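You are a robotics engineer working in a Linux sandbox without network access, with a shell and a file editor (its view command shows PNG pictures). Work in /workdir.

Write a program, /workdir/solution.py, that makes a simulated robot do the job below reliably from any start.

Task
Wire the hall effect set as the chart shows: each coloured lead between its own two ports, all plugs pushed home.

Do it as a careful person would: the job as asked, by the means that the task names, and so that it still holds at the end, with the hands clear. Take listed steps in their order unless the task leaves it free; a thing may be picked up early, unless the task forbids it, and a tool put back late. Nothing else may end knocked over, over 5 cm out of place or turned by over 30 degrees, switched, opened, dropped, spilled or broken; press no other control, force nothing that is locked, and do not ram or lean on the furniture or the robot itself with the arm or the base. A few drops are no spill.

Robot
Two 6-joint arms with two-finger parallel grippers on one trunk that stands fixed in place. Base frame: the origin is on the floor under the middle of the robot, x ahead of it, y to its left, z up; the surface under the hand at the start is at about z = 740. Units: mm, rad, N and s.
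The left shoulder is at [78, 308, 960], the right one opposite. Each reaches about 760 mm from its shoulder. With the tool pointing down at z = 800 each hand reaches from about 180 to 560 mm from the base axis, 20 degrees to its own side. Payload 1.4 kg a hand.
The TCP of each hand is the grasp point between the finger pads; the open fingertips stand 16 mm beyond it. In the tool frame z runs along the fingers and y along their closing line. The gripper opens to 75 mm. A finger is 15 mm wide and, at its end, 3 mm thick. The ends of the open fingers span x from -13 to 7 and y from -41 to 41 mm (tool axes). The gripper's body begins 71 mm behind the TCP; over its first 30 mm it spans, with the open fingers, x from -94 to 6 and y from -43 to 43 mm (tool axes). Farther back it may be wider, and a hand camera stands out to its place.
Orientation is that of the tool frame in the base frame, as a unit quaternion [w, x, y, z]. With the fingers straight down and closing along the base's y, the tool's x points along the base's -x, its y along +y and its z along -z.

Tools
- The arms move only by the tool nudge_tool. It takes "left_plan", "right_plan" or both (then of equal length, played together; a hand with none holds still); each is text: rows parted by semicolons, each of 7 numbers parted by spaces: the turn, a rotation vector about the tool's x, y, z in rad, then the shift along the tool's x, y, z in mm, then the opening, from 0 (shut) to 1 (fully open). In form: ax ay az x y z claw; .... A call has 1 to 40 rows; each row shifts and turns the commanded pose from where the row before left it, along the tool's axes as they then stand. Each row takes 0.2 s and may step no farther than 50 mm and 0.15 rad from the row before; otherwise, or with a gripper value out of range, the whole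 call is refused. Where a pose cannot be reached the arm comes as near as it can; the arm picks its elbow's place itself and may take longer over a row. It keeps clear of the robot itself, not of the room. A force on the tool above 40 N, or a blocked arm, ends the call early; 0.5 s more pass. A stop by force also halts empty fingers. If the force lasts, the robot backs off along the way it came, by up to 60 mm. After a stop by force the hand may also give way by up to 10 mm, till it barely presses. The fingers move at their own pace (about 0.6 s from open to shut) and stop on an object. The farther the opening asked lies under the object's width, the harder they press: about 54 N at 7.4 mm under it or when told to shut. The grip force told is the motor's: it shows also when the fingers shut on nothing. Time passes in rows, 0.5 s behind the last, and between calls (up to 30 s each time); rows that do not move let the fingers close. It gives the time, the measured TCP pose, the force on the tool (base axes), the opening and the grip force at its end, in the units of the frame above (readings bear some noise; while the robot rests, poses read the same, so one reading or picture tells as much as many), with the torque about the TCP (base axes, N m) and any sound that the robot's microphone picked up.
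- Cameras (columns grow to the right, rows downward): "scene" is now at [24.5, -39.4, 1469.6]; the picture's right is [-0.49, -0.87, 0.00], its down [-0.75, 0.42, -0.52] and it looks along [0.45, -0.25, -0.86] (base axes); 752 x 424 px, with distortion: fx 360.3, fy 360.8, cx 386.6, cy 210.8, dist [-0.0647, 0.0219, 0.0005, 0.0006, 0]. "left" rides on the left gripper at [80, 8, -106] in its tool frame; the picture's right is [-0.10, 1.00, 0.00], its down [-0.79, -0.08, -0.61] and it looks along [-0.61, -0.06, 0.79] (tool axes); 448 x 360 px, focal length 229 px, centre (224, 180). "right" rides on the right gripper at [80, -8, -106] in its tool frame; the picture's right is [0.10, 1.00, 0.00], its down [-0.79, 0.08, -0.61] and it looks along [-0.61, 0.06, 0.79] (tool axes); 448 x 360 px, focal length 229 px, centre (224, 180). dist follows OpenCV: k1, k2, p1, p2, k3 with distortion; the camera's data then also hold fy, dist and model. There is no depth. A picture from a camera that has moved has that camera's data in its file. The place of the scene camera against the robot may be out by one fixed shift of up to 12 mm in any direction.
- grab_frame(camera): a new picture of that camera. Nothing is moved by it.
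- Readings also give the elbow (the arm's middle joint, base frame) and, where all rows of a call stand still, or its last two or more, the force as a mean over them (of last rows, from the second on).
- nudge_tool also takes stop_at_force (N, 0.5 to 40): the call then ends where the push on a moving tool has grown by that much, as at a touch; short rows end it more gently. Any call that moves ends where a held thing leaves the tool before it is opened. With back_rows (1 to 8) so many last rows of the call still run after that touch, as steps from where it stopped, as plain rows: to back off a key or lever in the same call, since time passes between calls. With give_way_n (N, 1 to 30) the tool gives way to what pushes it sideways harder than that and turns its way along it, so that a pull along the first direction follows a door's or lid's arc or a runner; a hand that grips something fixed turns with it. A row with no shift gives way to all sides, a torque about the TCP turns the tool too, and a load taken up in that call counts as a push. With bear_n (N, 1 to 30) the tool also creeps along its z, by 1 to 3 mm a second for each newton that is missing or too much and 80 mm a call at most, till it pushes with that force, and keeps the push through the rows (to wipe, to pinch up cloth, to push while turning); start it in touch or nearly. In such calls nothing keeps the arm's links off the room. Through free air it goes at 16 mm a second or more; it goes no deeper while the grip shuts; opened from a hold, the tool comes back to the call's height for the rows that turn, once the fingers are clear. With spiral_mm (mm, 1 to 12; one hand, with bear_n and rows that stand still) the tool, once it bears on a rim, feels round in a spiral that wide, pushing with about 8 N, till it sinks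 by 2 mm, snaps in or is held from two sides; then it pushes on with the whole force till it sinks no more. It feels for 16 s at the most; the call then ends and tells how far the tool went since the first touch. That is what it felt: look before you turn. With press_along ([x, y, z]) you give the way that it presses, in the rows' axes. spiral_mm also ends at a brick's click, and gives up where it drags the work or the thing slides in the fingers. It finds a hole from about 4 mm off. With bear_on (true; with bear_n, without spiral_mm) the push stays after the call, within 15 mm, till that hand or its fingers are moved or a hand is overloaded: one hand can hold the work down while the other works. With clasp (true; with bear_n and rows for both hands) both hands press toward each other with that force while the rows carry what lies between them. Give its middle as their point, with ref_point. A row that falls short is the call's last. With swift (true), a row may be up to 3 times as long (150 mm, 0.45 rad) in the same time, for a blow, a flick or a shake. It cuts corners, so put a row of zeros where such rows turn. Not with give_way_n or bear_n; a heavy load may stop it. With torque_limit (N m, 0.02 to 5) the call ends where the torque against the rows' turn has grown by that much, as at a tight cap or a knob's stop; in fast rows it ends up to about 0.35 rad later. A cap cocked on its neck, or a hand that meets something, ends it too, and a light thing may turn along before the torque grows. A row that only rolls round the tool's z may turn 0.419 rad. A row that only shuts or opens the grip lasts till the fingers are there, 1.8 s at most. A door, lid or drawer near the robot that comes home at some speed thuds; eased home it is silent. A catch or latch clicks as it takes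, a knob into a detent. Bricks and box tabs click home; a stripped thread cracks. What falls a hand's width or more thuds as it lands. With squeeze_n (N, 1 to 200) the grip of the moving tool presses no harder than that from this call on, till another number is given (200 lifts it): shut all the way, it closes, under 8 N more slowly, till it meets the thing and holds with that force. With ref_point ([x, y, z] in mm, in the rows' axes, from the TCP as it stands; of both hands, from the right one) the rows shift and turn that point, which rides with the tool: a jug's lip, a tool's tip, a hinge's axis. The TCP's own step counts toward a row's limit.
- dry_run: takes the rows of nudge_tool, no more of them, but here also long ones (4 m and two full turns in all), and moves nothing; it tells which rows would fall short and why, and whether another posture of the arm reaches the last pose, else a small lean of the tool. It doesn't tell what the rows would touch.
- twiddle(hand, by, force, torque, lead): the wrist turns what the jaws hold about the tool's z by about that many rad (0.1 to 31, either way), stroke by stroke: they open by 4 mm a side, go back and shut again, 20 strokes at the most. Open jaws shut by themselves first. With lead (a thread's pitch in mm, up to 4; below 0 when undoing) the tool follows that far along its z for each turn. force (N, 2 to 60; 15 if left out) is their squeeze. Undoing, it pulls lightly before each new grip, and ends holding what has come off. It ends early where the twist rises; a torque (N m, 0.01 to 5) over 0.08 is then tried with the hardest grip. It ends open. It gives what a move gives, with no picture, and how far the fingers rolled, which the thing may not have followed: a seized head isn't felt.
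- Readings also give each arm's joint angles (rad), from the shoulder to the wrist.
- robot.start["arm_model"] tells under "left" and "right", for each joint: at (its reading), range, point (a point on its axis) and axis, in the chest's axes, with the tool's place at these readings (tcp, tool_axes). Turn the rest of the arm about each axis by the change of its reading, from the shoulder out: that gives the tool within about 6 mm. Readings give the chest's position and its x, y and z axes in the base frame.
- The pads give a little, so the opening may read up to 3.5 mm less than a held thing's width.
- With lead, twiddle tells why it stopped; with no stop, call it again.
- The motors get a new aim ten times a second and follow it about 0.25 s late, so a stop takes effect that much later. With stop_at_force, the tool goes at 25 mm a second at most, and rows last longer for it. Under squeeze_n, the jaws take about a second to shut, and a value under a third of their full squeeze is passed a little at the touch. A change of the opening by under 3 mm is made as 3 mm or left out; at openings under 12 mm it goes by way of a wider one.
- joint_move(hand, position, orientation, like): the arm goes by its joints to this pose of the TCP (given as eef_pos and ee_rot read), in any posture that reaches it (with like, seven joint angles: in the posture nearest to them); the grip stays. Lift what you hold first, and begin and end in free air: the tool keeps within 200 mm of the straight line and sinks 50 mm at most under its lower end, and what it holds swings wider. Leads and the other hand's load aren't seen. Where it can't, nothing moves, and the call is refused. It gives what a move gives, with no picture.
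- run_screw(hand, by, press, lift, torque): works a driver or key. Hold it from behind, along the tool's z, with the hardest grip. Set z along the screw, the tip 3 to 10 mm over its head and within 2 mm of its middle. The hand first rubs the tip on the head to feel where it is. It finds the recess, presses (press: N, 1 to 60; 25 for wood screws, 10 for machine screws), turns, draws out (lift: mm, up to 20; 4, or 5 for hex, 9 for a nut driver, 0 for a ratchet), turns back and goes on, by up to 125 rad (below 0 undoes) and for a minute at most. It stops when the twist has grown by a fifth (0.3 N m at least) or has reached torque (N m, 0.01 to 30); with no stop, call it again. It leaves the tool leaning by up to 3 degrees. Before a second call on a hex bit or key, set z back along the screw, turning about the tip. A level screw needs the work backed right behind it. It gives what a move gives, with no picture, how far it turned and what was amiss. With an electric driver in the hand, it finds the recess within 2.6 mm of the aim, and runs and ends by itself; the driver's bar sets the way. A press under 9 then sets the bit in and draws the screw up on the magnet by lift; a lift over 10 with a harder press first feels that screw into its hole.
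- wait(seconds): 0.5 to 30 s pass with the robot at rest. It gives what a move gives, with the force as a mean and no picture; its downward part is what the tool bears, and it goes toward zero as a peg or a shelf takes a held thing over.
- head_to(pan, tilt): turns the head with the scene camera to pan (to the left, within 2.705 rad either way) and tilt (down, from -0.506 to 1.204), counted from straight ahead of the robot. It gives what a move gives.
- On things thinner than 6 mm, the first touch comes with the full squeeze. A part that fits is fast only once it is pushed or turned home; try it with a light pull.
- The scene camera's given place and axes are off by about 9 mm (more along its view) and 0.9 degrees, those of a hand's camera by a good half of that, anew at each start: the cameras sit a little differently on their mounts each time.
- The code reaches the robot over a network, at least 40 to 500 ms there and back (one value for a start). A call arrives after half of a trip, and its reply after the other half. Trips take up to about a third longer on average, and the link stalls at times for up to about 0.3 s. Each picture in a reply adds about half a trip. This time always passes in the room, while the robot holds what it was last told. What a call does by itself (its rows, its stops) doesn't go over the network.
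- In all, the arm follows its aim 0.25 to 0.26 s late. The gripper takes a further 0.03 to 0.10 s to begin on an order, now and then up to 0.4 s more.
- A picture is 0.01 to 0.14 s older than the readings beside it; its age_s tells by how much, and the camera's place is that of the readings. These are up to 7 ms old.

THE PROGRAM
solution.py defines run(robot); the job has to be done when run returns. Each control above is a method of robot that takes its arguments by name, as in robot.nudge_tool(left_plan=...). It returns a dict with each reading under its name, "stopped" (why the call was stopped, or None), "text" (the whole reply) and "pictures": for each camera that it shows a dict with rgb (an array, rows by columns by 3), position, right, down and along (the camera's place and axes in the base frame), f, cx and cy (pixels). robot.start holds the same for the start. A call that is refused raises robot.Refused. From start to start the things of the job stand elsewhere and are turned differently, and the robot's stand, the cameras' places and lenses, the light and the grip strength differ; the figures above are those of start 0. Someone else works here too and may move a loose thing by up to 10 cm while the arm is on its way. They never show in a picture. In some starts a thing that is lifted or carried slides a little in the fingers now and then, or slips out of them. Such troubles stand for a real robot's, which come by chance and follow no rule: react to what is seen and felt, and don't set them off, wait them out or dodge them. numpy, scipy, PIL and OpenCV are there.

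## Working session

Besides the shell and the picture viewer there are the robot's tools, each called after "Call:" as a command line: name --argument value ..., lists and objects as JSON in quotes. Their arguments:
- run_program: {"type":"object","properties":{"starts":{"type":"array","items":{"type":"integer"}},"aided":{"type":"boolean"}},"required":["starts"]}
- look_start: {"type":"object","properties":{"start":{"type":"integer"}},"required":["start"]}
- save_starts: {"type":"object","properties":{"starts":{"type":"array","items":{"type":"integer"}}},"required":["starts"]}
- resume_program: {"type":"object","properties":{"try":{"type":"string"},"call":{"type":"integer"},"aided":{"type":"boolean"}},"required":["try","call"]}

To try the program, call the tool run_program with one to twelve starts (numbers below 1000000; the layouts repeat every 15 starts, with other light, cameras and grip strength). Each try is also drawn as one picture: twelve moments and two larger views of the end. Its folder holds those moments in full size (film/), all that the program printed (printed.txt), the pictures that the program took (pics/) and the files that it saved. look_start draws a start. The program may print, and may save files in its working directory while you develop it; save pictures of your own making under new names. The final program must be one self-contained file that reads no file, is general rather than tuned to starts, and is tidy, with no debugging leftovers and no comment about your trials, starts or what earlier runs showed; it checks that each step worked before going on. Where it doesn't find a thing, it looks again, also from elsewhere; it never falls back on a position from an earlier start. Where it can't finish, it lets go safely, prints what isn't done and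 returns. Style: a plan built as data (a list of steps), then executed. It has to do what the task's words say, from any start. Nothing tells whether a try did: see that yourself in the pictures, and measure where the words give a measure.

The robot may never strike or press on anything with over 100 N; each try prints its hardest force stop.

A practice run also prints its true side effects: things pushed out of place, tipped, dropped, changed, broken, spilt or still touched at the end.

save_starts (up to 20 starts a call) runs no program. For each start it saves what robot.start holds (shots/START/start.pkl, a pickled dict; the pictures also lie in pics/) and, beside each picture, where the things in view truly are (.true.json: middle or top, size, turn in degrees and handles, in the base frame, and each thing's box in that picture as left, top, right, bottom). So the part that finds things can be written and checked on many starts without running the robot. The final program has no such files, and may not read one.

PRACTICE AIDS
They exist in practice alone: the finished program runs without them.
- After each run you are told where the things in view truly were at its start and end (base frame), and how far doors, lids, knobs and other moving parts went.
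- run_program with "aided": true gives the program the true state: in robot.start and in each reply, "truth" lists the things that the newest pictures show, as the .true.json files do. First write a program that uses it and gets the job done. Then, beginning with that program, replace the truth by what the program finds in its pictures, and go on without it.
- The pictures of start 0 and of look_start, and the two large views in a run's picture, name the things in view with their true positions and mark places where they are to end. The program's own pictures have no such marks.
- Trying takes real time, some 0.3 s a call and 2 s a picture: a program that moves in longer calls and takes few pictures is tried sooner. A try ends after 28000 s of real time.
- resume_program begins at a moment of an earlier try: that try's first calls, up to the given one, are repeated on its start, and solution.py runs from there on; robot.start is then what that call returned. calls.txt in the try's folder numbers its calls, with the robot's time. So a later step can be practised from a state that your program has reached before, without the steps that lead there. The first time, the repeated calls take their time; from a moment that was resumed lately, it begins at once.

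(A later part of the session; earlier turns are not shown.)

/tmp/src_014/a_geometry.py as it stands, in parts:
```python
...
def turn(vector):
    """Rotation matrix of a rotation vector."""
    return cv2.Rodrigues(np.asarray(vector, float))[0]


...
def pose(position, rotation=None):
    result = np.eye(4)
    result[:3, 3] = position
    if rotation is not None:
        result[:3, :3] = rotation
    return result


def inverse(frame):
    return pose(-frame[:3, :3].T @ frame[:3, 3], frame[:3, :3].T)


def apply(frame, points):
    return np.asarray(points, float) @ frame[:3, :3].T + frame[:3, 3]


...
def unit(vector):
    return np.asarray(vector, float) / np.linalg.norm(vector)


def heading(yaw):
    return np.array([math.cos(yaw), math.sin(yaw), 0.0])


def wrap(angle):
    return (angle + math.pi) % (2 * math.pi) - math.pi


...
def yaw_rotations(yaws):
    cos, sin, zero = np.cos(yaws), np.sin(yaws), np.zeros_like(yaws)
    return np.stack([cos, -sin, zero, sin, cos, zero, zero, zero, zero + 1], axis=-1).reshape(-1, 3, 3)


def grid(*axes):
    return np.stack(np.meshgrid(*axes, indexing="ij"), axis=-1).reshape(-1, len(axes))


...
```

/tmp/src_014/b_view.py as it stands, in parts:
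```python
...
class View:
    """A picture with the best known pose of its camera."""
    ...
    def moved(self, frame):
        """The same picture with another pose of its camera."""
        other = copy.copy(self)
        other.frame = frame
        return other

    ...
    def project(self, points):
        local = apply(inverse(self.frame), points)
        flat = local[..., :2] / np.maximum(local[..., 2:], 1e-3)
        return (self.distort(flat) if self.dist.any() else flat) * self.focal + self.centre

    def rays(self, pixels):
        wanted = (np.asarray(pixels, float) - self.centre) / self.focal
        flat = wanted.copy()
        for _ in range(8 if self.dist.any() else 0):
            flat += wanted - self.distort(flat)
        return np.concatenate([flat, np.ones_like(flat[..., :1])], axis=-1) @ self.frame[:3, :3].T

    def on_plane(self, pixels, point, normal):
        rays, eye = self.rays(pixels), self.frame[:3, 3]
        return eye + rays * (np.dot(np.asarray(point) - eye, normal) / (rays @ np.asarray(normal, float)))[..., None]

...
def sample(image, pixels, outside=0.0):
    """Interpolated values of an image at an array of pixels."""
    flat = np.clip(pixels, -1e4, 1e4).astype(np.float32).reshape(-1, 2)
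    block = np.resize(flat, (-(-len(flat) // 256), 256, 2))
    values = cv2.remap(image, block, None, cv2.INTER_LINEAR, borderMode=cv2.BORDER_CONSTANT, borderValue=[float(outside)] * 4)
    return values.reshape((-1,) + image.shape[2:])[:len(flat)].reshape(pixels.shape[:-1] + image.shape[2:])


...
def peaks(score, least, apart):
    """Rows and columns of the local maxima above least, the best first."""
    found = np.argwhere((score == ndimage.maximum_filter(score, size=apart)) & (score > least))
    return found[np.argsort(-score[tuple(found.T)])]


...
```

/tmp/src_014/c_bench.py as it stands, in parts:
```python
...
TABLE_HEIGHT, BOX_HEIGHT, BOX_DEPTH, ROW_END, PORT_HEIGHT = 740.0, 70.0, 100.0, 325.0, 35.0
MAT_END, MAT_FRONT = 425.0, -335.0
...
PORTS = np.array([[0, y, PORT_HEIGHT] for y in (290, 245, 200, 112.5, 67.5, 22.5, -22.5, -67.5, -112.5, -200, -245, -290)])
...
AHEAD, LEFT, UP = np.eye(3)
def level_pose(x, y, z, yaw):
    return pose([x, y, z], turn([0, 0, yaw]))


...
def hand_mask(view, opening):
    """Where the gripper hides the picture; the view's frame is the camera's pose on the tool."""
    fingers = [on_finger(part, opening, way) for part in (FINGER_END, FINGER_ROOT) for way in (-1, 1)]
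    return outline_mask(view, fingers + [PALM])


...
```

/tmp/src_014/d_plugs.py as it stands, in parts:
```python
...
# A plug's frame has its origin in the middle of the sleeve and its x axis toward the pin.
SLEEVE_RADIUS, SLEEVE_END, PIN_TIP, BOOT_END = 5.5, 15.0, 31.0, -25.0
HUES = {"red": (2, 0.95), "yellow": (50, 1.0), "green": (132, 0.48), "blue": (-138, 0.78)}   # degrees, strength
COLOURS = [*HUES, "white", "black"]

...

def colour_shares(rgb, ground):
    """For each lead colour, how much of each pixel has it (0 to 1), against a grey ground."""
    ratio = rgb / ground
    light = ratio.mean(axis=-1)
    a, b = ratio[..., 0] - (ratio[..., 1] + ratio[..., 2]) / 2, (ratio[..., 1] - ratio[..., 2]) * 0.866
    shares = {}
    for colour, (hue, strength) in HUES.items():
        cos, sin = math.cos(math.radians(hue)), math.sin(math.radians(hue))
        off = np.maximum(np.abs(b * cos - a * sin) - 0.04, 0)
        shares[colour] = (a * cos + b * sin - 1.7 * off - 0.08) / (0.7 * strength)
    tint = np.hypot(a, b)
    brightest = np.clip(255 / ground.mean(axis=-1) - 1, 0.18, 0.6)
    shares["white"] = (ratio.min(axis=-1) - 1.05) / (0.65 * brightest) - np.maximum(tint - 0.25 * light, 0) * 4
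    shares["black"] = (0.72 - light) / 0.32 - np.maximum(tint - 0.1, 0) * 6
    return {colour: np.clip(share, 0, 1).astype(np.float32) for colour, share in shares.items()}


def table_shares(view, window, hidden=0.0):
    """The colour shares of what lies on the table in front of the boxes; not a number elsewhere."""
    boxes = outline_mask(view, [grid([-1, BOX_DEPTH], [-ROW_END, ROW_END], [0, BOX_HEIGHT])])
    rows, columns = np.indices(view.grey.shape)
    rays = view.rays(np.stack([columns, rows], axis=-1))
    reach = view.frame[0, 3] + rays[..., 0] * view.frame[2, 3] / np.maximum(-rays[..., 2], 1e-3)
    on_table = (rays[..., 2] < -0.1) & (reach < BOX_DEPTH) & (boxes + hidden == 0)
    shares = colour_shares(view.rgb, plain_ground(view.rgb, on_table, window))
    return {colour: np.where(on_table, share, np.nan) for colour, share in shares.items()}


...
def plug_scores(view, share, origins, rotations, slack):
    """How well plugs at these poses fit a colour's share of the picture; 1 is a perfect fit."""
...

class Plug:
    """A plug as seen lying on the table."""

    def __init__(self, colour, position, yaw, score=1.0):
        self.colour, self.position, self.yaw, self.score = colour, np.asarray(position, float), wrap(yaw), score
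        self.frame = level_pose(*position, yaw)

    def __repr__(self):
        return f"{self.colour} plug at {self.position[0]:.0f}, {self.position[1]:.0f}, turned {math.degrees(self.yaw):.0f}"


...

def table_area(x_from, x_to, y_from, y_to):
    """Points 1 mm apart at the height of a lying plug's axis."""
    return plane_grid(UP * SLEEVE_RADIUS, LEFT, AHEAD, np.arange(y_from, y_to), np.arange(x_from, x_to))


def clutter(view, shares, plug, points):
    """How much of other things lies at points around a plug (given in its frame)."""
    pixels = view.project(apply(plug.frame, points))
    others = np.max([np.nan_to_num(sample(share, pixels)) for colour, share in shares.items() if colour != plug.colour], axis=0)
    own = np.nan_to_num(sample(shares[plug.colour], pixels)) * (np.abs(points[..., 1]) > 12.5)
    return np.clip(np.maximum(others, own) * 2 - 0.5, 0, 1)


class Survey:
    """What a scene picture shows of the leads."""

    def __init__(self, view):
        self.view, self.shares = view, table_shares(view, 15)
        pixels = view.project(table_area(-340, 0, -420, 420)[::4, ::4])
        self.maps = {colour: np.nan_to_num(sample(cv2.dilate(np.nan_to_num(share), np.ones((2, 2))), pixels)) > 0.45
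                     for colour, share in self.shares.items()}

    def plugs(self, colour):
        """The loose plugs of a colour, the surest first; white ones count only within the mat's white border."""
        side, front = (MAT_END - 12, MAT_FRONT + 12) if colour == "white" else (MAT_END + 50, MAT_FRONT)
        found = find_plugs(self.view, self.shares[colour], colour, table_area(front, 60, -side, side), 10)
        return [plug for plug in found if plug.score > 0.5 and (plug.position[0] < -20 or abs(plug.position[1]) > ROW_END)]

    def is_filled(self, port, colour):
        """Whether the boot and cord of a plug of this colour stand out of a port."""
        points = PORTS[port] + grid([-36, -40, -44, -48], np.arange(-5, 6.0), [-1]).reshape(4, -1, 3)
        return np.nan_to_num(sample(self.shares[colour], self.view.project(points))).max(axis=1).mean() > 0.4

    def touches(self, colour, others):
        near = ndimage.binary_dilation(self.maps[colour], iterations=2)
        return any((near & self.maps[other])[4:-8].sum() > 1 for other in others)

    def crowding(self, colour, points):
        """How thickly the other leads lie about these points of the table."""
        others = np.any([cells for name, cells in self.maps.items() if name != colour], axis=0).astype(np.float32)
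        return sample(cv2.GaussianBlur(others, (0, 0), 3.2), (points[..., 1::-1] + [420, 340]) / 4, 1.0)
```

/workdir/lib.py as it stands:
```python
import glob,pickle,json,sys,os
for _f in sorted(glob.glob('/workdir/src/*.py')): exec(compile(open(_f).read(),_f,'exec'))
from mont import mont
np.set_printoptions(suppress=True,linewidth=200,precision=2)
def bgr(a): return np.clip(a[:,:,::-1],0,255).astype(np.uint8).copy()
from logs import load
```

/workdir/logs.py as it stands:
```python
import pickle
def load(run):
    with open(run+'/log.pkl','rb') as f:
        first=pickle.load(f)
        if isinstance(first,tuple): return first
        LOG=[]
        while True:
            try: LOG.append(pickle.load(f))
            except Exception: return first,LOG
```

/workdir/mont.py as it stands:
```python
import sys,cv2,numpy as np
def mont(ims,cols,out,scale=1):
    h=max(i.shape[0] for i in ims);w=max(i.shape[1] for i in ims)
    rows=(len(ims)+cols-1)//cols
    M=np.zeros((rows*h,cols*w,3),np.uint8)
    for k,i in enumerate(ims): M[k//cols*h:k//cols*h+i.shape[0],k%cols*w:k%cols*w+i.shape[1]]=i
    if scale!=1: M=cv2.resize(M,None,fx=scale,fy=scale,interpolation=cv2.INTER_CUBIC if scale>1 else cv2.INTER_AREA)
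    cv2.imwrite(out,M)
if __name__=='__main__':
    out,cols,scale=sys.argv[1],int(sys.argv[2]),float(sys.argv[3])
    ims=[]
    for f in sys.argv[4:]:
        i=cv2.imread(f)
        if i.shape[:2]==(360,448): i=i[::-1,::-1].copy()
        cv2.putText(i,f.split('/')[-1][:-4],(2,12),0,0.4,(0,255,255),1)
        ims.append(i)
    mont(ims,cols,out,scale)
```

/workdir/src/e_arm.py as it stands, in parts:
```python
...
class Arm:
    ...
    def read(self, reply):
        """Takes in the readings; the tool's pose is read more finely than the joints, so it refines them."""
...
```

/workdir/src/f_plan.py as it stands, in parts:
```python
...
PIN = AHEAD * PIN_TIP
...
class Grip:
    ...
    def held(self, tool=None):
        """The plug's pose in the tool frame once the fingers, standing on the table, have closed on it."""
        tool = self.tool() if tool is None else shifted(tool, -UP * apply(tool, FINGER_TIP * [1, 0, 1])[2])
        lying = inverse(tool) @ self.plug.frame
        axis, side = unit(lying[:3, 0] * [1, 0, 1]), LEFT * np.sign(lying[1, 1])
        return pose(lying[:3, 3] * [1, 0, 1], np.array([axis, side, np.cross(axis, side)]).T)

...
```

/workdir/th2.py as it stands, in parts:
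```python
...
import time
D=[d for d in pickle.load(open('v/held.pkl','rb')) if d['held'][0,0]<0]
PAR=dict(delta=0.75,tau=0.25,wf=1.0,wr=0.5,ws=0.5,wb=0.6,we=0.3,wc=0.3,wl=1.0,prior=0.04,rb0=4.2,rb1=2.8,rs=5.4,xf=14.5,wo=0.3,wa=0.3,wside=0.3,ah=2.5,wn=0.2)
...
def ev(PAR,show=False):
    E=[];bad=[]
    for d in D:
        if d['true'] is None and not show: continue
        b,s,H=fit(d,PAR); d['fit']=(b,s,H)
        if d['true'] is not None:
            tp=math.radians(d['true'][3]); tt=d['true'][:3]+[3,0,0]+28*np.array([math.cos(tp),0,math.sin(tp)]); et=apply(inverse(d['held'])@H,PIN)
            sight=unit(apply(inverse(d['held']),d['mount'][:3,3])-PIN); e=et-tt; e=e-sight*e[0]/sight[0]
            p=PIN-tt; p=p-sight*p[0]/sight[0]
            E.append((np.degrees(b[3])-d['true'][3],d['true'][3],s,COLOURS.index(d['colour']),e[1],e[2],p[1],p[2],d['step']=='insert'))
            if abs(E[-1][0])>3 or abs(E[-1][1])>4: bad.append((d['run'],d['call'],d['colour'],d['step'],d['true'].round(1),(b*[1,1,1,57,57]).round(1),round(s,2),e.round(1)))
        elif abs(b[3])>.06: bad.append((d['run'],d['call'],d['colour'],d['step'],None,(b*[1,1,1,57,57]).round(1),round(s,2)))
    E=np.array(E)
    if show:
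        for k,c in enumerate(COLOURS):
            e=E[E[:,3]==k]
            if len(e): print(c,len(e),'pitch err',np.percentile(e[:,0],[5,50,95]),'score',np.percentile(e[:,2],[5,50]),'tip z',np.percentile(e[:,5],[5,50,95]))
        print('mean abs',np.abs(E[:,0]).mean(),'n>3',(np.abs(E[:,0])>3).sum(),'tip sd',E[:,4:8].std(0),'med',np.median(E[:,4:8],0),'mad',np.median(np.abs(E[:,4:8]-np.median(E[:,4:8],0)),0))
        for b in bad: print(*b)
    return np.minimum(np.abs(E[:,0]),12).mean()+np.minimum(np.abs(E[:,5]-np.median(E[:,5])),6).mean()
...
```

View /workdir/v/a.png

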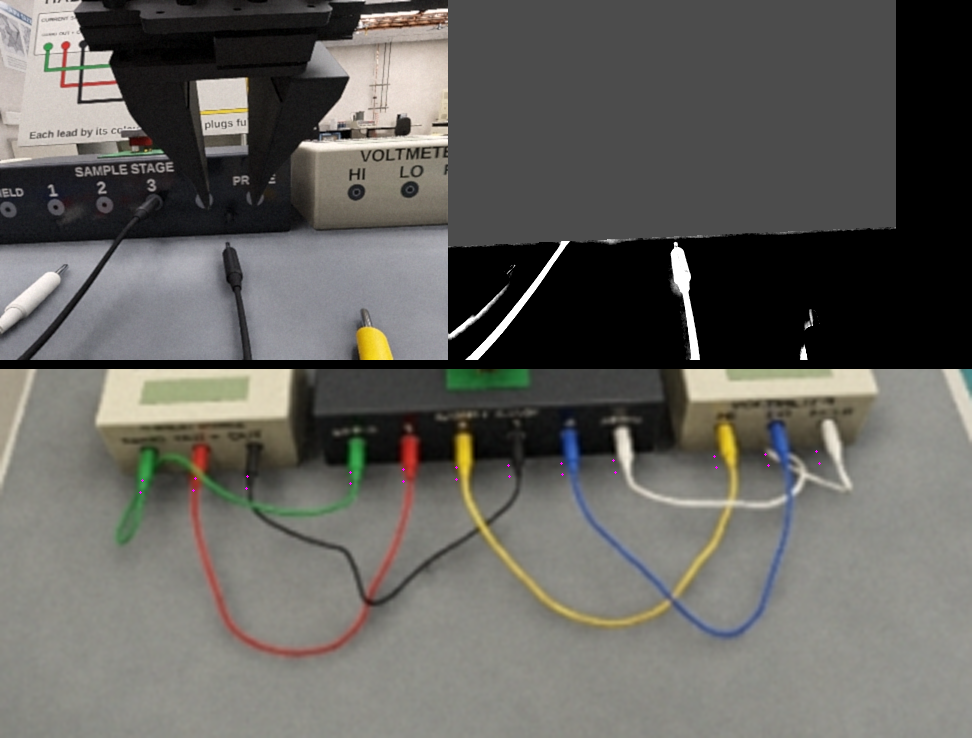

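```bash
cd /workdir && cp -r src /tmp/src_016 && python3 - <<'EOF'
import re
p='src/d_plugs.py'; s=open(p).read()

s=s.replace('''SLEEVE_RADIUS, SLEEVE_END, PIN_TIP, BOOT_END = 5.5, 15.0, 31.0, -25.0
''','''SLEEVE_RADIUS, SLEEVE_END, PIN_TIP, BOOT_END = 5.5, 15.0, 31.0, -25.0
CORD_RADIUS, CORD_LENGTH, CORD_STEP = 2.0, 350.0, 5.0
''')

s=s.replace('''def colour_shares(rgb, ground):
    """For each lead colour, how much of each pixel has it (0 to 1), against a grey ground."""
    ratio = rgb / ground
    light = ratio.mean(axis=-1)
    a, b = ratio[..., 0] - (ratio[..., 1] + ratio[..., 2]) / 2, (ratio[..., 1] - ratio[..., 2]) * 0.866
    shares = {}
    for colour, (hue, strength) in HUES.items():
        cos, sin = math.cos(math.radians(hue)), math.sin(math.radians(hue))
        off = np.maximum(np.abs(b * cos - a * sin) - 0.04, 0)
        shares[colour] = (a * cos + b * sin - 1.7 * off - 0.08) / (0.7 * strength)
    tint = np.hypot(a, b)
''','''def chroma(rgb, hue):
    """How far the colours go toward a hue (in degrees), and how far aside from it."""
    a, b = rgb[..., 0] - (rgb[..., 1] + rgb[..., 2]) / 2, (rgb[..., 1] - rgb[..., 2]) * 0.866
    cos, sin = math.cos(math.radians(hue)), math.sin(math.radians(hue))
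    return a * cos + b * sin, np.abs(b * cos - a * sin)


def colour_shares(rgb, ground):
    """For each lead colour, how much of each pixel has it (0 to 1), against a grey ground."""
    ratio = rgb / ground
    light = ratio.mean(axis=-1)
    shares = {}
    for colour, (hue, strength) in HUES.items():
        toward, aside = chroma(ratio, hue)
        shares[colour] = (toward - 1.7 * np.maximum(aside - 0.04, 0) - 0.08) / (0.7 * strength)
    tint = np.hypot(*chroma(ratio, 0))
''')

s=s.replace('''def table_shares(view, window, hidden=0.0):
    """The colour shares of what lies on the table in front of the boxes; not a number elsewhere."""
    boxes''','''def table_mask(view, hidden=0.0):
    """Where a picture shows the table in front of the boxes and beside them."""
    boxes''')
s=s.replace('''    on_table = (rays[..., 2] < -0.1) & (reach < BOX_DEPTH) & (boxes + hidden == 0)
''','''    return (rays[..., 2] < -0.1) & (reach < BOX_DEPTH) & (boxes + hidden == 0)


def table_shares(view, window, hidden=0.0):
    """The colour shares of what lies on the table; not a number elsewhere."""
    on_table = table_mask(view, hidden)
''')

a=s.index('class Plug:'); b=s.index('def table_area')
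s=s[:a]+'''def trace_cord(view, share, start, yaw, length):
    """Points, CORD_STEP apart, along the cord that leaves a point of the table in a direction, as far as it is seen."""
    paths, yaws, scores, seen = np.array([[[*start[:2], CORD_RADIUS]]]), np.array([yaw]), np.zeros(1), np.ones((1, 1))
    for _ in range(int(length / CORD_STEP)):
        parents, bends = grid(np.arange(len(paths)), np.linspace(-0.6, 0.6, 9)).T
        parents = parents.astype(int)
        yaws = yaws[parents] + bends
        ends = paths[parents, -1] + yaw_rotations(yaws)[:, :, 0] * CORD_STEP
        values = np.minimum(np.nan_to_num(sample(share, view.project(ends), np.nan), nan=0.25), 0.8)
        again = np.linalg.norm(paths[parents, :-4] - ends[:, None], axis=2) < 5
        scores = scores[parents] + values * ~again.any(axis=1) - 1.5 * bends ** 2
        order = np.argsort(-scores)
        cells = np.round(np.c_[ends[order, :2] / 2, yaws[order] / 0.25])
        kept = order[np.sort(np.unique(cells, axis=0, return_index=True)[1])[:80]]
        paths = np.concatenate([paths[parents[kept]], ends[kept, None]], axis=1)
        yaws, scores, seen = yaws[kept], scores[kept], np.c_[seen[parents[kept]], values[kept]]
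    return paths[0, :np.cumsum(seen[0] - 0.35).argmax() + 1]


class Plug:
    """A plug as seen lying on the table."""

    name, radius, lead = "plug", SLEEVE_RADIUS, 0.0
    widths = (8.0, 11.6)          # what the opening reads with it held

    def __init__(self, colour, position, yaw, score=1.0):
        self.colour, self.position, self.yaw, self.score = colour, np.asarray(position, float), wrap(yaw), score
        self.frame = level_pose(*position, yaw)

    def __repr__(self):
        return f"{self.colour} {self.name} at {self.position[0]:.0f}, {self.position[1]:.0f}, turned {math.degrees(self.yaw):.0f}"

    def cord(self, view, share, length):
        return trace_cord(view, share, apply(self.frame, AHEAD * BOOT_END), self.yaw + math.pi, length)

    def seen_in(self, view, share):
        """The same plug as a closer picture shows it; None if it is not there."""
        x, y, _ = self.position
        near = [plug for plug in find_plugs(view, share, self.colour, table_area(x - 45, x + 45, y - 45, y + 45), 4, self.yaw)
                if plug.score > 0.55 and abs(wrap(plug.yaw - self.yaw)) < 0.6]
        return min(near, key=lambda plug: np.linalg.norm(plug.position - self.position), default=None)

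    def laid(self, place):
        """Where it lies when the plug lies at a place."""
        return place


class Cord(Plug):
    """A straight bit of cord on the table, headed toward its loose plug, whose middle is lead mm further along."""

    name, radius, widths = "cord", CORD_RADIUS, (1.0, 4.6)

    def __init__(self, colour, position, yaw, score, lead):
        super().__init__(colour, position, yaw, score)
        self.lead = lead

    def seen_in(self, view, share):
        asides, turns = grid(np.arange(-20, 21.0), np.arange(-0.6, 0.61, 0.1)).T
        middles = apply(self.frame, LEFT * asides[:, None])
        probes = grid(np.arange(-12, 13, 4.0), [-5, -0.7, 0.7, 5], [0]) @ yaw_rotations(self.yaw + turns).transpose(0, 2, 1)
        values = np.nan_to_num(sample(share, view.project(middles[:, None] + probes))).reshape(len(turns), -1, 4)
        scores = values.mean(axis=1) @ [-0.5, 0.5, 0.5, -0.5]
        best = (scores - np.abs(asides) / 70 - np.abs(turns) / 5).argmax()
        return Cord(self.colour, middles[best], self.yaw + turns[best], scores[best], self.lead) if scores[best] > 0.5 else None

    def laid(self, place):
        return Cord(self.colour, place.position - heading(place.yaw) * 0.9 * min(self.lead, 130), place.yaw, 1.0, self.lead)


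def fit_lying_plug(view, share, colour, position, yaws, span):
    """The best fitting plug within span mm of a position, from rough to fine."""
    pixel = np.linalg.norm(position - view.frame[:3, 3]) / view.focal[0]
    steps = np.linspace(-1, 1, 5)
    for fine in (0, 1, 2, 3):
        slack = max(0.9 * pixel, (2.6, 1.8, 1.2, 0.9)[fine])
        tries = grid(steps * span, steps * span * (0.6 if fine else 0.5), yaws)
        rotations = yaw_rotations(tries[:, 2])
        origins = position + rotations[:, :, 0] * tries[:, :1] + rotations[:, :, 1] * tries[:, 1:2]
        scores = plug_scores(view, share, origins, rotations, slack)
        best = scores.argmax()
        position, yaw = origins[best], tries[best, 2]
        yaws, span = yaw + steps * (0.16, 0.08, 0.04, 0.0)[fine], (3.6, 1.8, 0.9, 0.0)[fine]
    score = plug_scores(view, share, position[None], yaw_rotations(np.array([yaw])), max(1.2 * pixel, 1.8))[0]
    return Plug(colour, position, yaw, float(score))


def find_plugs(view, share, colour, area, most, likely_yaw=None):
    """Plugs of one colour that lie in an area (a grid of points 1 mm apart), the best fit first; the cord tells which end is which."""
    flat = np.nan_to_num(sample(share, view.project(area)))
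    disc = cv2.getStructuringElement(cv2.MORPH_ELLIPSE, (11, 11)).astype(np.float32)
    thick = cv2.filter2D(flat, -1, disc / disc.sum())
    stout = cv2.GaussianBlur(np.maximum(thick - 0.45, 0), (0, 0), 5) * (thick > 0.45)
    stout *= cv2.blur(flat, (41, 41)) < 0.7

    def merit(plug):
        expected = 0 if likely_yaw is None else math.cos(plug.yaw - likely_yaw)
        return plug.score + 0.025 * len(plug.cord(view, share, 50)) + 0.08 * expected

    plugs = []
    for row, column in peaks(stout, 0.02, 13)[:most]:
        plug = fit_lying_plug(view, share, colour, area[row, column], np.radians(np.arange(0, 360, 12.0)), 7.0)
        if plug.score > 0.3:
            plugs += [plug, fit_lying_plug(view, share, colour, plug.position, plug.yaw + math.pi + np.linspace(-0.2, 0.2, 3), 10.0)]
    kept = []
    for plug in sorted(plugs, key=merit, reverse=True):
        if all(abs(along) > 30 or abs(aside) > 8 for along, aside, _ in (apply(inverse(k.frame), plug.position) for k in kept)):
            kept.append(plug)
    return kept


'''+s[b:]

a=s.index('def clutter('); b=s.index('class Survey')
s=s[:a]+'''def clutter(view, shares, piece, points, slop):
    """How much of other things lies at points around a plug or cord (given in its frame)."""
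    pixels = view.project(apply(piece.frame, points))
    others = np.max([np.nan_to_num(sample(share, pixels)) for colour, share in shares.items() if colour != piece.colour], axis=0)
    own = np.nan_to_num(sample(shares[piece.colour], pixels)) * (np.abs(points[..., 1]) > piece.radius + 2 * slop)
    return np.clip(np.maximum(others, own) * 2 - 0.5, 0, 1)


# The edges of a held plug: place along it, radius, degrees to both sides of its top, weight, and whether they are on its outline.
HELD_EDGES = [(14.5, 5.4, (7, 25, 43, 60), 1.6, 1), (11, 5.4, (90,), 0.2, 1), (-15, 5.4, (10, 35, 60), 0.3, 0),
              (-15, 5.4, (90, 110, 130), 0.3, 1), (-20, 3.5, (100,), 0.12, 1), (-23, 3.1, (100,), 0.12, 1),
              (-25, 2.9, (100, 130), 0.3, 1), (-25, 2.9, (12, 40), 0.2, 0), (-30, 1.9, (90,), 0.5, 1)]


def likeness(ratio, colour):
    """How like a lead's colour each pixel is, in light or shade; ratio is the picture over the table's colour."""
    if colour not in HUES:
        return np.log(ratio.min(axis=-1) + 0.1) if colour == "white" else -np.log(ratio.max(axis=-1) + 0.1)
    toward, aside = chroma(ratio / (ratio.mean(axis=-1, keepdims=True) + 0.15), HUES[colour][0])
    return np.clip((toward - aside) / HUES[colour][1], 0, 1.5)


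def fit_held_plug(view, ground, colour, held):
    """The pose in the tool frame, near held, at which a plug fits the picture of the hand that holds it, and how well."""
    along, radius, angle, weight, outline = np.array([(x, r, math.radians(way * a), w / len(angles), on) for x, r, angles, w, on in HELD_EDGES
                                                      for a in angles for way in (-1, 1)]).T
    inner, outer = (np.c_[along, (radius + d) * np.sin(angle), (radius + d) * np.cos(angle)] for d in (-0.72, 0.72))
    beyond = np.vstack([grid([SLEEVE_END], [-3, 0, 3], [8, 10.5])[:6 * (colour != "black")], grid([-28], [-4, 4], [0]), grid([-32], [-4, 4], [0])])
    like, light = likeness(view.rgb / ground, colour), np.log(view.grey + 15)
    share = colour_shares(view.rgb, np.broadcast_to(ground, view.rgb.shape))[colour]
    sight = unit(-apply(inverse(held), view.frame[:3, 3]) * [1, 0, 1])
    ways = np.array([np.cross(sight, LEFT), sight, LEFT])
    tries = grid(np.arange(-9, 9.1, 0.75), [0], [-0.5, 0.5], np.arange(-0.45, 0.37, 0.03), [0])
    for span in (1, 1, 0.5, 0.25, 0):
        rotations = np.array([turn([0, -pitch, yaw]) for pitch, yaw in tries[:, 3:]])
        inside, outside, clear = (view.project(apply(held, (tries[:, :3] @ ways)[:, None] + points @ rotations.transpose(0, 2, 1)))
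                                  for points in (inner, outer, beyond))
        edges = np.abs(sample(light, inside) - sample(light, outside))
        steps = np.where((outline == 0) | ((along > 14) & (colour not in HUES)), edges, sample(like, inside) - sample(like, outside))
        fits = (0.55 * steps / (np.abs(steps) + 0.4) + 0.45 * edges / (edges + 0.4)) @ weight / weight.sum() - 0.04 * sample(share, clear).sum(axis=1)
        best = (fits - 0.02 * np.log1p((tries / [1.5, 3, 0.8, 0.04, 0.04]) ** 2).sum(axis=1)).argmax()
        found = held @ pose(tries[best, :3] @ ways, rotations[best])
        tries = tries[best] + grid(*[[-span, 0, span]] * 5) * [0.6, 3, 0.6, 0.03, 0.06]
    return found, fits[best]


'''+s[b:]

a=s.index('    def plugs(self, colour):'); b=s.index('    def touches')
s=s[:a]+'''    def plugs(self, colour):
        """The loose plugs of a colour, the surest first; beyond the mat only those whose cord is seen, and no white ones."""
        side, front = (MAT_END - 12, MAT_FRONT + 12) if colour == "white" else (MAT_END + 80, MAT_FRONT - 20)
        found = find_plugs(self.view, self.shares[colour], colour, table_area(front, 60, -side, side), 10)
        return [plug for plug in found if plug.score > 0.5 and (plug.position[0] < -20 or abs(plug.position[1]) > ROW_END)
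                and (abs(plug.position[1]) < MAT_END - 10 or len(plug.cord(self.view, self.shares[colour], 100)) > 18)]

    def cords(self, colour, plugs, anchors):
        """Straight bits of a lead's cord, traced from its loose plugs or, where none is seen, from the port that holds it."""
        share = self.shares[colour]
        traces = [(plug.cord(self.view, share, 200), -BOOT_END) for plug in plugs]
        for anchor in [] if plugs else anchors:
            start = self.view.on_plane(self.view.project(anchor), np.zeros(3), UP)
            points = trace_cord(self.view, share, start, math.pi, CORD_LENGTH)
            traces.append((points[:15:-1], CORD_LENGTH - BOOT_END - len(points) * CORD_STEP))
        found = []
        for points, lead in traces:
            for k in range(3, len(points) - 3, 2):
                before, after = (math.atan2(*(points[n] - points[n + 3])[1::-1]) for n in (k - 3, k))
                bend = wrap(after - before)
                if abs(bend) < 0.6 and 55 <= lead + k * CORD_STEP <= 240:
                    found.append(Cord(colour, points[k], before + bend / 2, 0.7 - abs(bend) / 2, lead + k * CORD_STEP))
        return found

    def is_filled(self, port, colour):
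        """Whether the boot and cord of a plug of this colour stand out of a port."""
        points = PORTS[port] + grid([-36, -42, -48, -54], np.arange(-18, 19.0), [-1]).reshape(4, -1, 3)
        return np.nan_to_num(sample(self.shares[colour], self.view.project(points))).max(axis=1).mean() > 0.35

'''+s[b:]
open(p,'w').write(s)
EOF
cat > th3.py <<'EOF'
from lib import *
import time
D=[d for d in pickle.load(open('v/held.pkl','rb')) if d['held'][0,0]<0]
E=[];t0=time.time()
for d in D:
    v=View(d['pic'],d['mount']); m=table_mask(v.moved(d['tool']@d['mount']),hand_mask(v,10)); ground=np.median(v.rgb[m],axis=0)
    H,s=fit_held_plug(v,ground,d['colour'],d['held']@pose([0,0,-1.0])); R=inverse(d['held'])@H; p=np.degrees(R[2,0])
    if d['true'] is not None:
        tp=math.radians(d['true'][3]); tt=d['true'][:3]+[3,0,0]+28*np.array([math.cos(tp),0,math.sin(tp)]); et=apply(R,PIN)
        sight=unit(apply(inverse(d['held']),d['mount'][:3,3])-PIN); e=et-tt; e=e-sight*e[0]/sight[0]
        E.append((p-d['true'][3],d['true'][3],s,COLOURS.index(d['colour']),e[1],e[2],np.degrees(R[1,0])))
        if abs(E[-1][0])>4 or s<.38: print(d['run'],d['call'],d['colour'],d['step'],d['true'].round(1),round(p,1),round(E[-1][-1],1),round(s,2),e.round(1))
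E=np.array(E); print((time.time()-t0)/len(D))
for k,c in enumerate(COLOURS):
    e=E[E[:,3]==k]
    if len(e): print(c,len(e),'pitch err',np.percentile(e[:,0],[5,50,95]),'score',np.percentile(e[:,2],[0,5,50]),'tip y',np.percentile(e[:,4],[5,50,95]),'tip z',np.percentile(e[:,5],[5,50,95]),'yaw',np.percentile(e[:,6],[2,98]))
print('mean abs',np.abs(E[:,0]).mean(),'n>3',(np.abs(E[:,0])>3).sum(),E[:,4:6].std(0))
EOF
python3 th3.py
```

```text
014_0 370 white insert [-3.4 -0.3  0.5  6.2] 0.4 1.7 0.56 [ 0.   0.7 -1.6]
014_1 199 white insert [-0.3  0.3 -1.3 -0.2] -8.1 -0.9 0.54 [ 0.  -0.5 -2.3]
016_10 128 black pick [ 2.7 -0.1 -0.8 -0.4] -0.4 0.0 0.35 [ 0.   0.1 -1. ]
016_10 154 black pick [-1.1 -1.  -2.6 -0.2] -0.4 -0.9 0.36 [0.  0.6 1.1]
016_11 282 black pick [ 1.1  0.5 -1.9 -0. ] 9.0 0.0 0.41 [0.  0.2 6.9]
016_11 285 black insert [ 0.9  0.  -1.4 -0.4] 5.6 0.0 0.47 [0.  0.5 5.7]
016_2 140 white insert [-0.1  0.2 -1.4 -0.3] -7.3 0.0 0.63 [ 0.  -0.8 -1.8]
016_4 533 yellow pick [ 0.5  1.  -0.5 -0.2] -2.1 0.0 0.36 [ 0.  -1.2 -0.5]
016_5 215 white insert [ 0.2  0.4  0.5 -6. ] -1.7 0.0 0.58 [ 0.  -0.4  1.5]
016_7 166 black pick [ 1.   0.7 -1.  -0.2] -0.9 0.0 0.32 [ 0.  -0.8 -1.2]
016_7 224 white insert [ 0.8  0.9 -0.3 -1.3] 3.0 0.0 0.55 [ 0.  -0.9  1.1]
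016_8 108 black pick [ 2.2  0.8 -1.  -0.5] 0.9 0.0 0.38 [ 0.  -1.   0.2]
016_8 319 white pick [-0.5 -0.1 -1.6 -0.2] -5.6 0.0 0.59 [ 0.  -0.1 -1.5]
016_8 324 white insert [ 1.2  0.9 -1.2 -0.4] -9.0 0.0 0.62 [ 0.  -1.5 -2.9]
016_8 359 white pick [-14.6   0.3   3.   10.5] 0.4 2.6 0.4 [ 0.   0.8 -4.3]
016_9 243 blue pick [-5.  -0.5  0.9  8. ] 2.6 0.0 0.41 [ 0.   0.4 -2.4]
016_9 246 blue insert [-5.3 -0.3  0.   8.3] 1.3 0.0 0.45 [ 0.   0.  -1.9]
016_9 320 blue pick [-4.1 -0.2 -0.   7.8] 3.0 0.0 0.46 [ 0.  -0.1 -2.2]
016_9 323 blue insert [-6.1  0.2  1.2  7.3] 2.6 -0.9 0.43 [ 0.  -1.2 -2.5]
016_9 380 blue pick [  4.8  -5.    4.6 -14.8] 0.4 0.0 0.21 [ 0.   5.2 -0.4]
016_9 383 blue insert [  5.4  -4.6   5.4 -12.8] 1.3 1.7 0.24 [ 0.   6.8 -4.3]
016_9 642 black pick [ 1.7  0.4 -1.  -0.5] -0.9 0.0 0.31 [ 0.  -0.4 -1. ]
016_9 703 black pick [-0.6 -0.3 -1.9  0. ] -1.3 0.0 0.32 [ 0.   0.2 -0.9]
0.07227562000225117
red 52 pitch err [-0.84  0.07  1.36] score [0.42 0.46 0.53] tip y [-1.11 -0.28  0.73] tip z [-1.51 -0.05  1.07] yaw [-0.86  0.86]
yellow 52 pitch err [-0.73  0.22  1.91] score [0.36 0.45 0.5 ] tip y [-1.45 -0.6   0.68] tip z [-1.27  0.17  1.15] yaw [-1.69  0.  ]
blue 56 pitch err [-4.75 -0.14  2.25] score [0.21 0.42 0.52] tip y [-1.43 -0.26  1.92] tip z [-2.3  -0.14  1.22] yaw [-0.86  0.86]
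white 50 pitch err [-7.5  -0.14  3.02] score [0.4  0.44 0.56] tip y [-0.97 -0.24  0.77] tip z [-2.66  0.13  1.35] yaw [-0.86  1.74]
black 48 pitch err [-1.31 -0.13  2.09] score [0.31 0.33 0.47] tip y [-1.17 -0.25  0.65] tip z [-1.14 -0.24  1.91] yaw [-0.86  0.91]
mean abs 1.0934003964719883 n>3 19 [0.95 1.18]
```

```bash
cd /workdir && cat > th4.py <<'EOF'
from lib import *
D=pickle.load(open('v/held.pkl','rb')); ims=[]
for a in sys.argv[1:]:
    run,call=a.split(':'); d=[d for d in D if d['run']==run and d['call']==int(call)][0]
    v=View(d['pic'],d['mount']); m=table_mask(v.moved(d['tool']@d['mount']),hand_mask(v,10)); ground=np.median(v.rgb[m],axis=0)
    H,s=fit_held_plug(v,ground,d['colour'],d['held']@pose([0,0,-1.0]))
    c0=v.project(d['held'][:3,3]); x0,y0=int(c0[0])-25,int(c0[1])-38
    im=np.clip(v.rgb[y0:y0+66,x0:x0+50]/255,0,1)**0.8*255
    im=cv2.resize(bgr(im),None,fx=6,fy=6,interpolation=cv2.INTER_CUBIC)
    P=np.array([(x,r*math.sin(math.radians(w*a)),r*math.cos(math.radians(w*a))) for x,r,A,_,_ in HELD_EDGES for a in A for w in (-1,1)])
    for q in (v.project(apply(H,P))-[x0,y0]+.5)*6-.5: cv2.circle(im,tuple(np.round(q).astype(int)),2,(255,0,255),-1)
    im=im[::-1,::-1].copy(); cv2.putText(im,f"{a} {d['true'].round(1)}",(2,12),0,.38,(0,255,255),1); ims.append(im)
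mont(ims,5,'v/a.png')
EOF
python3 th4.py 014_0:370 014_1:199 016_2:140 016_8:319 016_8:324 016_11:282 016_11:285 016_9:246 016_5:215 016_8:359
```

```text
(no output)
```

View /workdir/v/a.png

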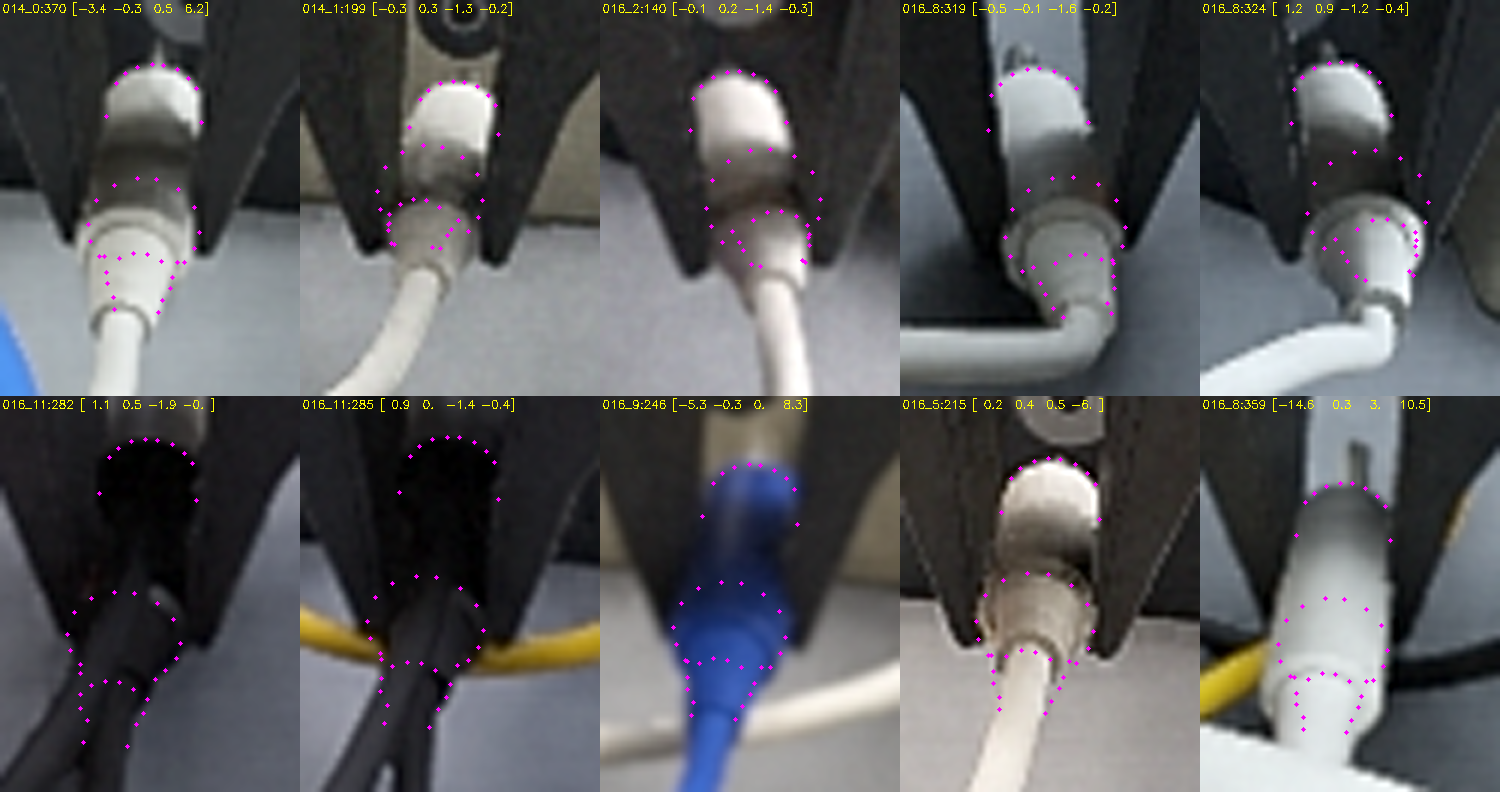

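```bash
cd /workdir && wc -l src/*.py dev/*.py && cat src/a_geometry.py src/b_view.py
```

```text
   94 src/a_geometry.py
   92 src/b_view.py
  152 src/c_bench.py
  339 src/d_plugs.py
  334 src/e_arm.py
  110 src/f_plan.py
  374 src/g_job.py
   25 dev/c1.py
   16 dev/cal.py
   17 dev/fr.py
   25 dev/g1.py
   49 dev/g2.py
   30 dev/g3.py
   79 dev/harness.py
   15 dev/m1.py
   24 dev/util.py
 1775 total
import copy
import itertools
import math

import cv2
import numpy as np
from scipy import ndimage
from scipy.optimize import least_squares

# ---------------------------------------------------------------- geometry


def turn(vector):
    """Rotation matrix of a rotation vector."""
    return cv2.Rodrigues(np.asarray(vector, float))[0]


def turn_vector(matrix):
    """Rotation vector of a rotation matrix (turns below half a circle)."""
    skew = np.array([matrix[2, 1] - matrix[1, 2], matrix[0, 2] - matrix[2, 0], matrix[1, 0] - matrix[0, 1]]) / 2
    size = np.linalg.norm(skew)
    return skew * (math.atan2(size, (np.trace(matrix) - 1) / 2) / size if size > 1e-12 else 1.0)


def pose(position, rotation=None):
    result = np.eye(4)
    result[:3, 3] = position
    if rotation is not None:
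        result[:3, :3] = rotation
    return result


def inverse(frame):
    return pose(-frame[:3, :3].T @ frame[:3, 3], frame[:3, :3].T)


def apply(frame, points):
    return np.asarray(points, float) @ frame[:3, :3].T + frame[:3, 3]


def shifted(frame, shift):
    return pose(frame[:3, 3] + shift, frame[:3, :3])


def small_pose(six):
    return pose(six[:3], turn(six[3:]))


def difference(to, start):
    """Shift and turn, in base axes, that lead from one pose to another."""
    return np.r_[to[:3, 3] - start[:3, 3], turn_vector(to[:3, :3] @ start[:3, :3].T)]


def between(start, to, share):
    step = difference(to, start) * share
    return pose(start[:3, 3] + step[:3], turn(step[3:]) @ start[:3, :3])


def unit(vector):
    return np.asarray(vector, float) / np.linalg.norm(vector)


def heading(yaw):
    return np.array([math.cos(yaw), math.sin(yaw), 0.0])


def wrap(angle):
    return (angle + math.pi) % (2 * math.pi) - math.pi


def hand_rotation(yaw, tilt):
    """Fingers down, leaning by tilt toward the heading yaw, and closing across it."""
    return turn([0, 0, yaw]) @ turn([0, -tilt, 0]) @ np.diag([-1.0, 1.0, -1.0])


def yaw_rotations(yaws):
    cos, sin, zero = np.cos(yaws), np.sin(yaws), np.zeros_like(yaws)
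    return np.stack([cos, -sin, zero, sin, cos, zero, zero, zero, zero + 1], axis=-1).reshape(-1, 3, 3)


def grid(*axes):
    return np.stack(np.meshgrid(*axes, indexing="ij"), axis=-1).reshape(-1, len(axes))


def from_quaternion(quaternion):
    w, *vector = unit(quaternion)
    size = np.linalg.norm(vector)
    return turn(np.array(vector) / max(size, 1e-12) * 2 * math.atan2(size, w))


def to_quaternion(matrix):
    vector = cv2.Rodrigues(matrix)[0].ravel()
    angle = np.linalg.norm(vector)
    return [math.cos(angle / 2), *(float(v) for v in vector / max(angle, 1e-12) * math.sin(angle / 2))]


# ---------------------------------------------------------------- pictures


def camera_pose(picture):
    u, _, vt = np.linalg.svd(np.array([picture["right"], picture["down"], picture["along"]], float).T)
    return pose(picture["position"], u @ vt)


class View:
    """A picture with the best known pose of its camera."""

    def __init__(self, picture, frame=None):
        self.rgb = np.asarray(picture["rgb"], np.float32)
        self.grey = self.rgb.mean(axis=2)
        self.frame = camera_pose(picture) if frame is None else frame
        self.focal = np.array([picture["f"], picture.get("fy", picture["f"])], float)
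        self.centre = np.array([picture["cx"], picture["cy"]], float) - 0.5
        self.dist = np.array(picture.get("dist", np.zeros(5)), float)

    def moved(self, frame):
        """The same picture with another pose of its camera."""
        other = copy.copy(self)
        other.frame = frame
        return other

    def distort(self, flat):
        k1, k2, p1, p2, k3 = self.dist
        x, y = flat[..., 0], flat[..., 1]
        r2 = np.minimum(x * x + y * y, 2.5)
        radial = 1 + r2 * (k1 + r2 * (k2 + r2 * k3))
        return np.stack([x * radial + 2 * p1 * x * y + p2 * (r2 + 2 * x * x),
                         y * radial + 2 * p2 * x * y + p1 * (r2 + 2 * y * y)], axis=-1)

    def project(self, points):
        local = apply(inverse(self.frame), points)
        flat = local[..., :2] / np.maximum(local[..., 2:], 1e-3)
        return (self.distort(flat) if self.dist.any() else flat) * self.focal + self.centre

    def rays(self, pixels):
        wanted = (np.asarray(pixels, float) - self.centre) / self.focal
        flat = wanted.copy()
        for _ in range(8 if self.dist.any() else 0):
            flat += wanted - self.distort(flat)
        return np.concatenate([flat, np.ones_like(flat[..., :1])], axis=-1) @ self.frame[:3, :3].T

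    def on_plane(self, pixels, point, normal):
        rays, eye = self.rays(pixels), self.frame[:3, 3]
        return eye + rays * (np.dot(np.asarray(point) - eye, normal) / (rays @ np.asarray(normal, float)))[..., None]

    def sees(self, pixels, margin=0):
        height, width = self.grey.shape
        return np.all((pixels >= margin) & (pixels <= np.array([width, height]) - 1 - margin), axis=-1)


def sample(image, pixels, outside=0.0):
    """Interpolated values of an image at an array of pixels."""
    flat = np.clip(pixels, -1e4, 1e4).astype(np.float32).reshape(-1, 2)
    block = np.resize(flat, (-(-len(flat) // 256), 256, 2))
    values = cv2.remap(image, block, None, cv2.INTER_LINEAR, borderMode=cv2.BORDER_CONSTANT, borderValue=[float(outside)] * 4)
    return values.reshape((-1,) + image.shape[2:])[:len(flat)].reshape(pixels.shape[:-1] + image.shape[2:])


def plane_grid(origin, across, down, columns, rows):
    """Points origin + column * across + row * down, as an array of rows by columns."""
    return origin + np.asarray(columns)[None, :, None] * across + np.asarray(rows)[:, None, None] * down


def peaks(score, least, apart):
    """Rows and columns of the local maxima above least, the best first."""
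    found = np.argwhere((score == ndimage.maximum_filter(score, size=apart)) & (score > least))
    return found[np.argsort(-score[tuple(found.T)])]


def peak_offset(score, row, column):
    """Where between the cells a maximum lies, as (rows, columns)."""
    offsets = []
    for line, at in ((score[:, column], row), (score[row], column)):
        bend = 2 * line[at] - line[at - 1] - line[at + 1] if 0 < at < len(line) - 1 else 0
        offsets.append((line[at + 1] - line[at - 1]) / (2 * bend) if bend > 1e-9 else 0.0)
    return np.array(offsets)


def correlate(image, pattern, mask, grain=1.0):
    """Normalised correlation with a pattern under a mask, at each place of the image."""
    mask = (mask / mask.sum()).astype(np.float32)
    pattern = pattern - (pattern * mask).sum()
    pattern = (pattern * mask / math.sqrt((pattern ** 2 * mask).sum())).astype(np.float32)
    image = image - image.mean()
    spread = cv2.filter2D(image * image, -1, mask) - cv2.filter2D(image, -1, mask) ** 2
    return cv2.filter2D(image, -1, pattern) / np.sqrt(np.maximum(spread, 0) + grain ** 2)
```

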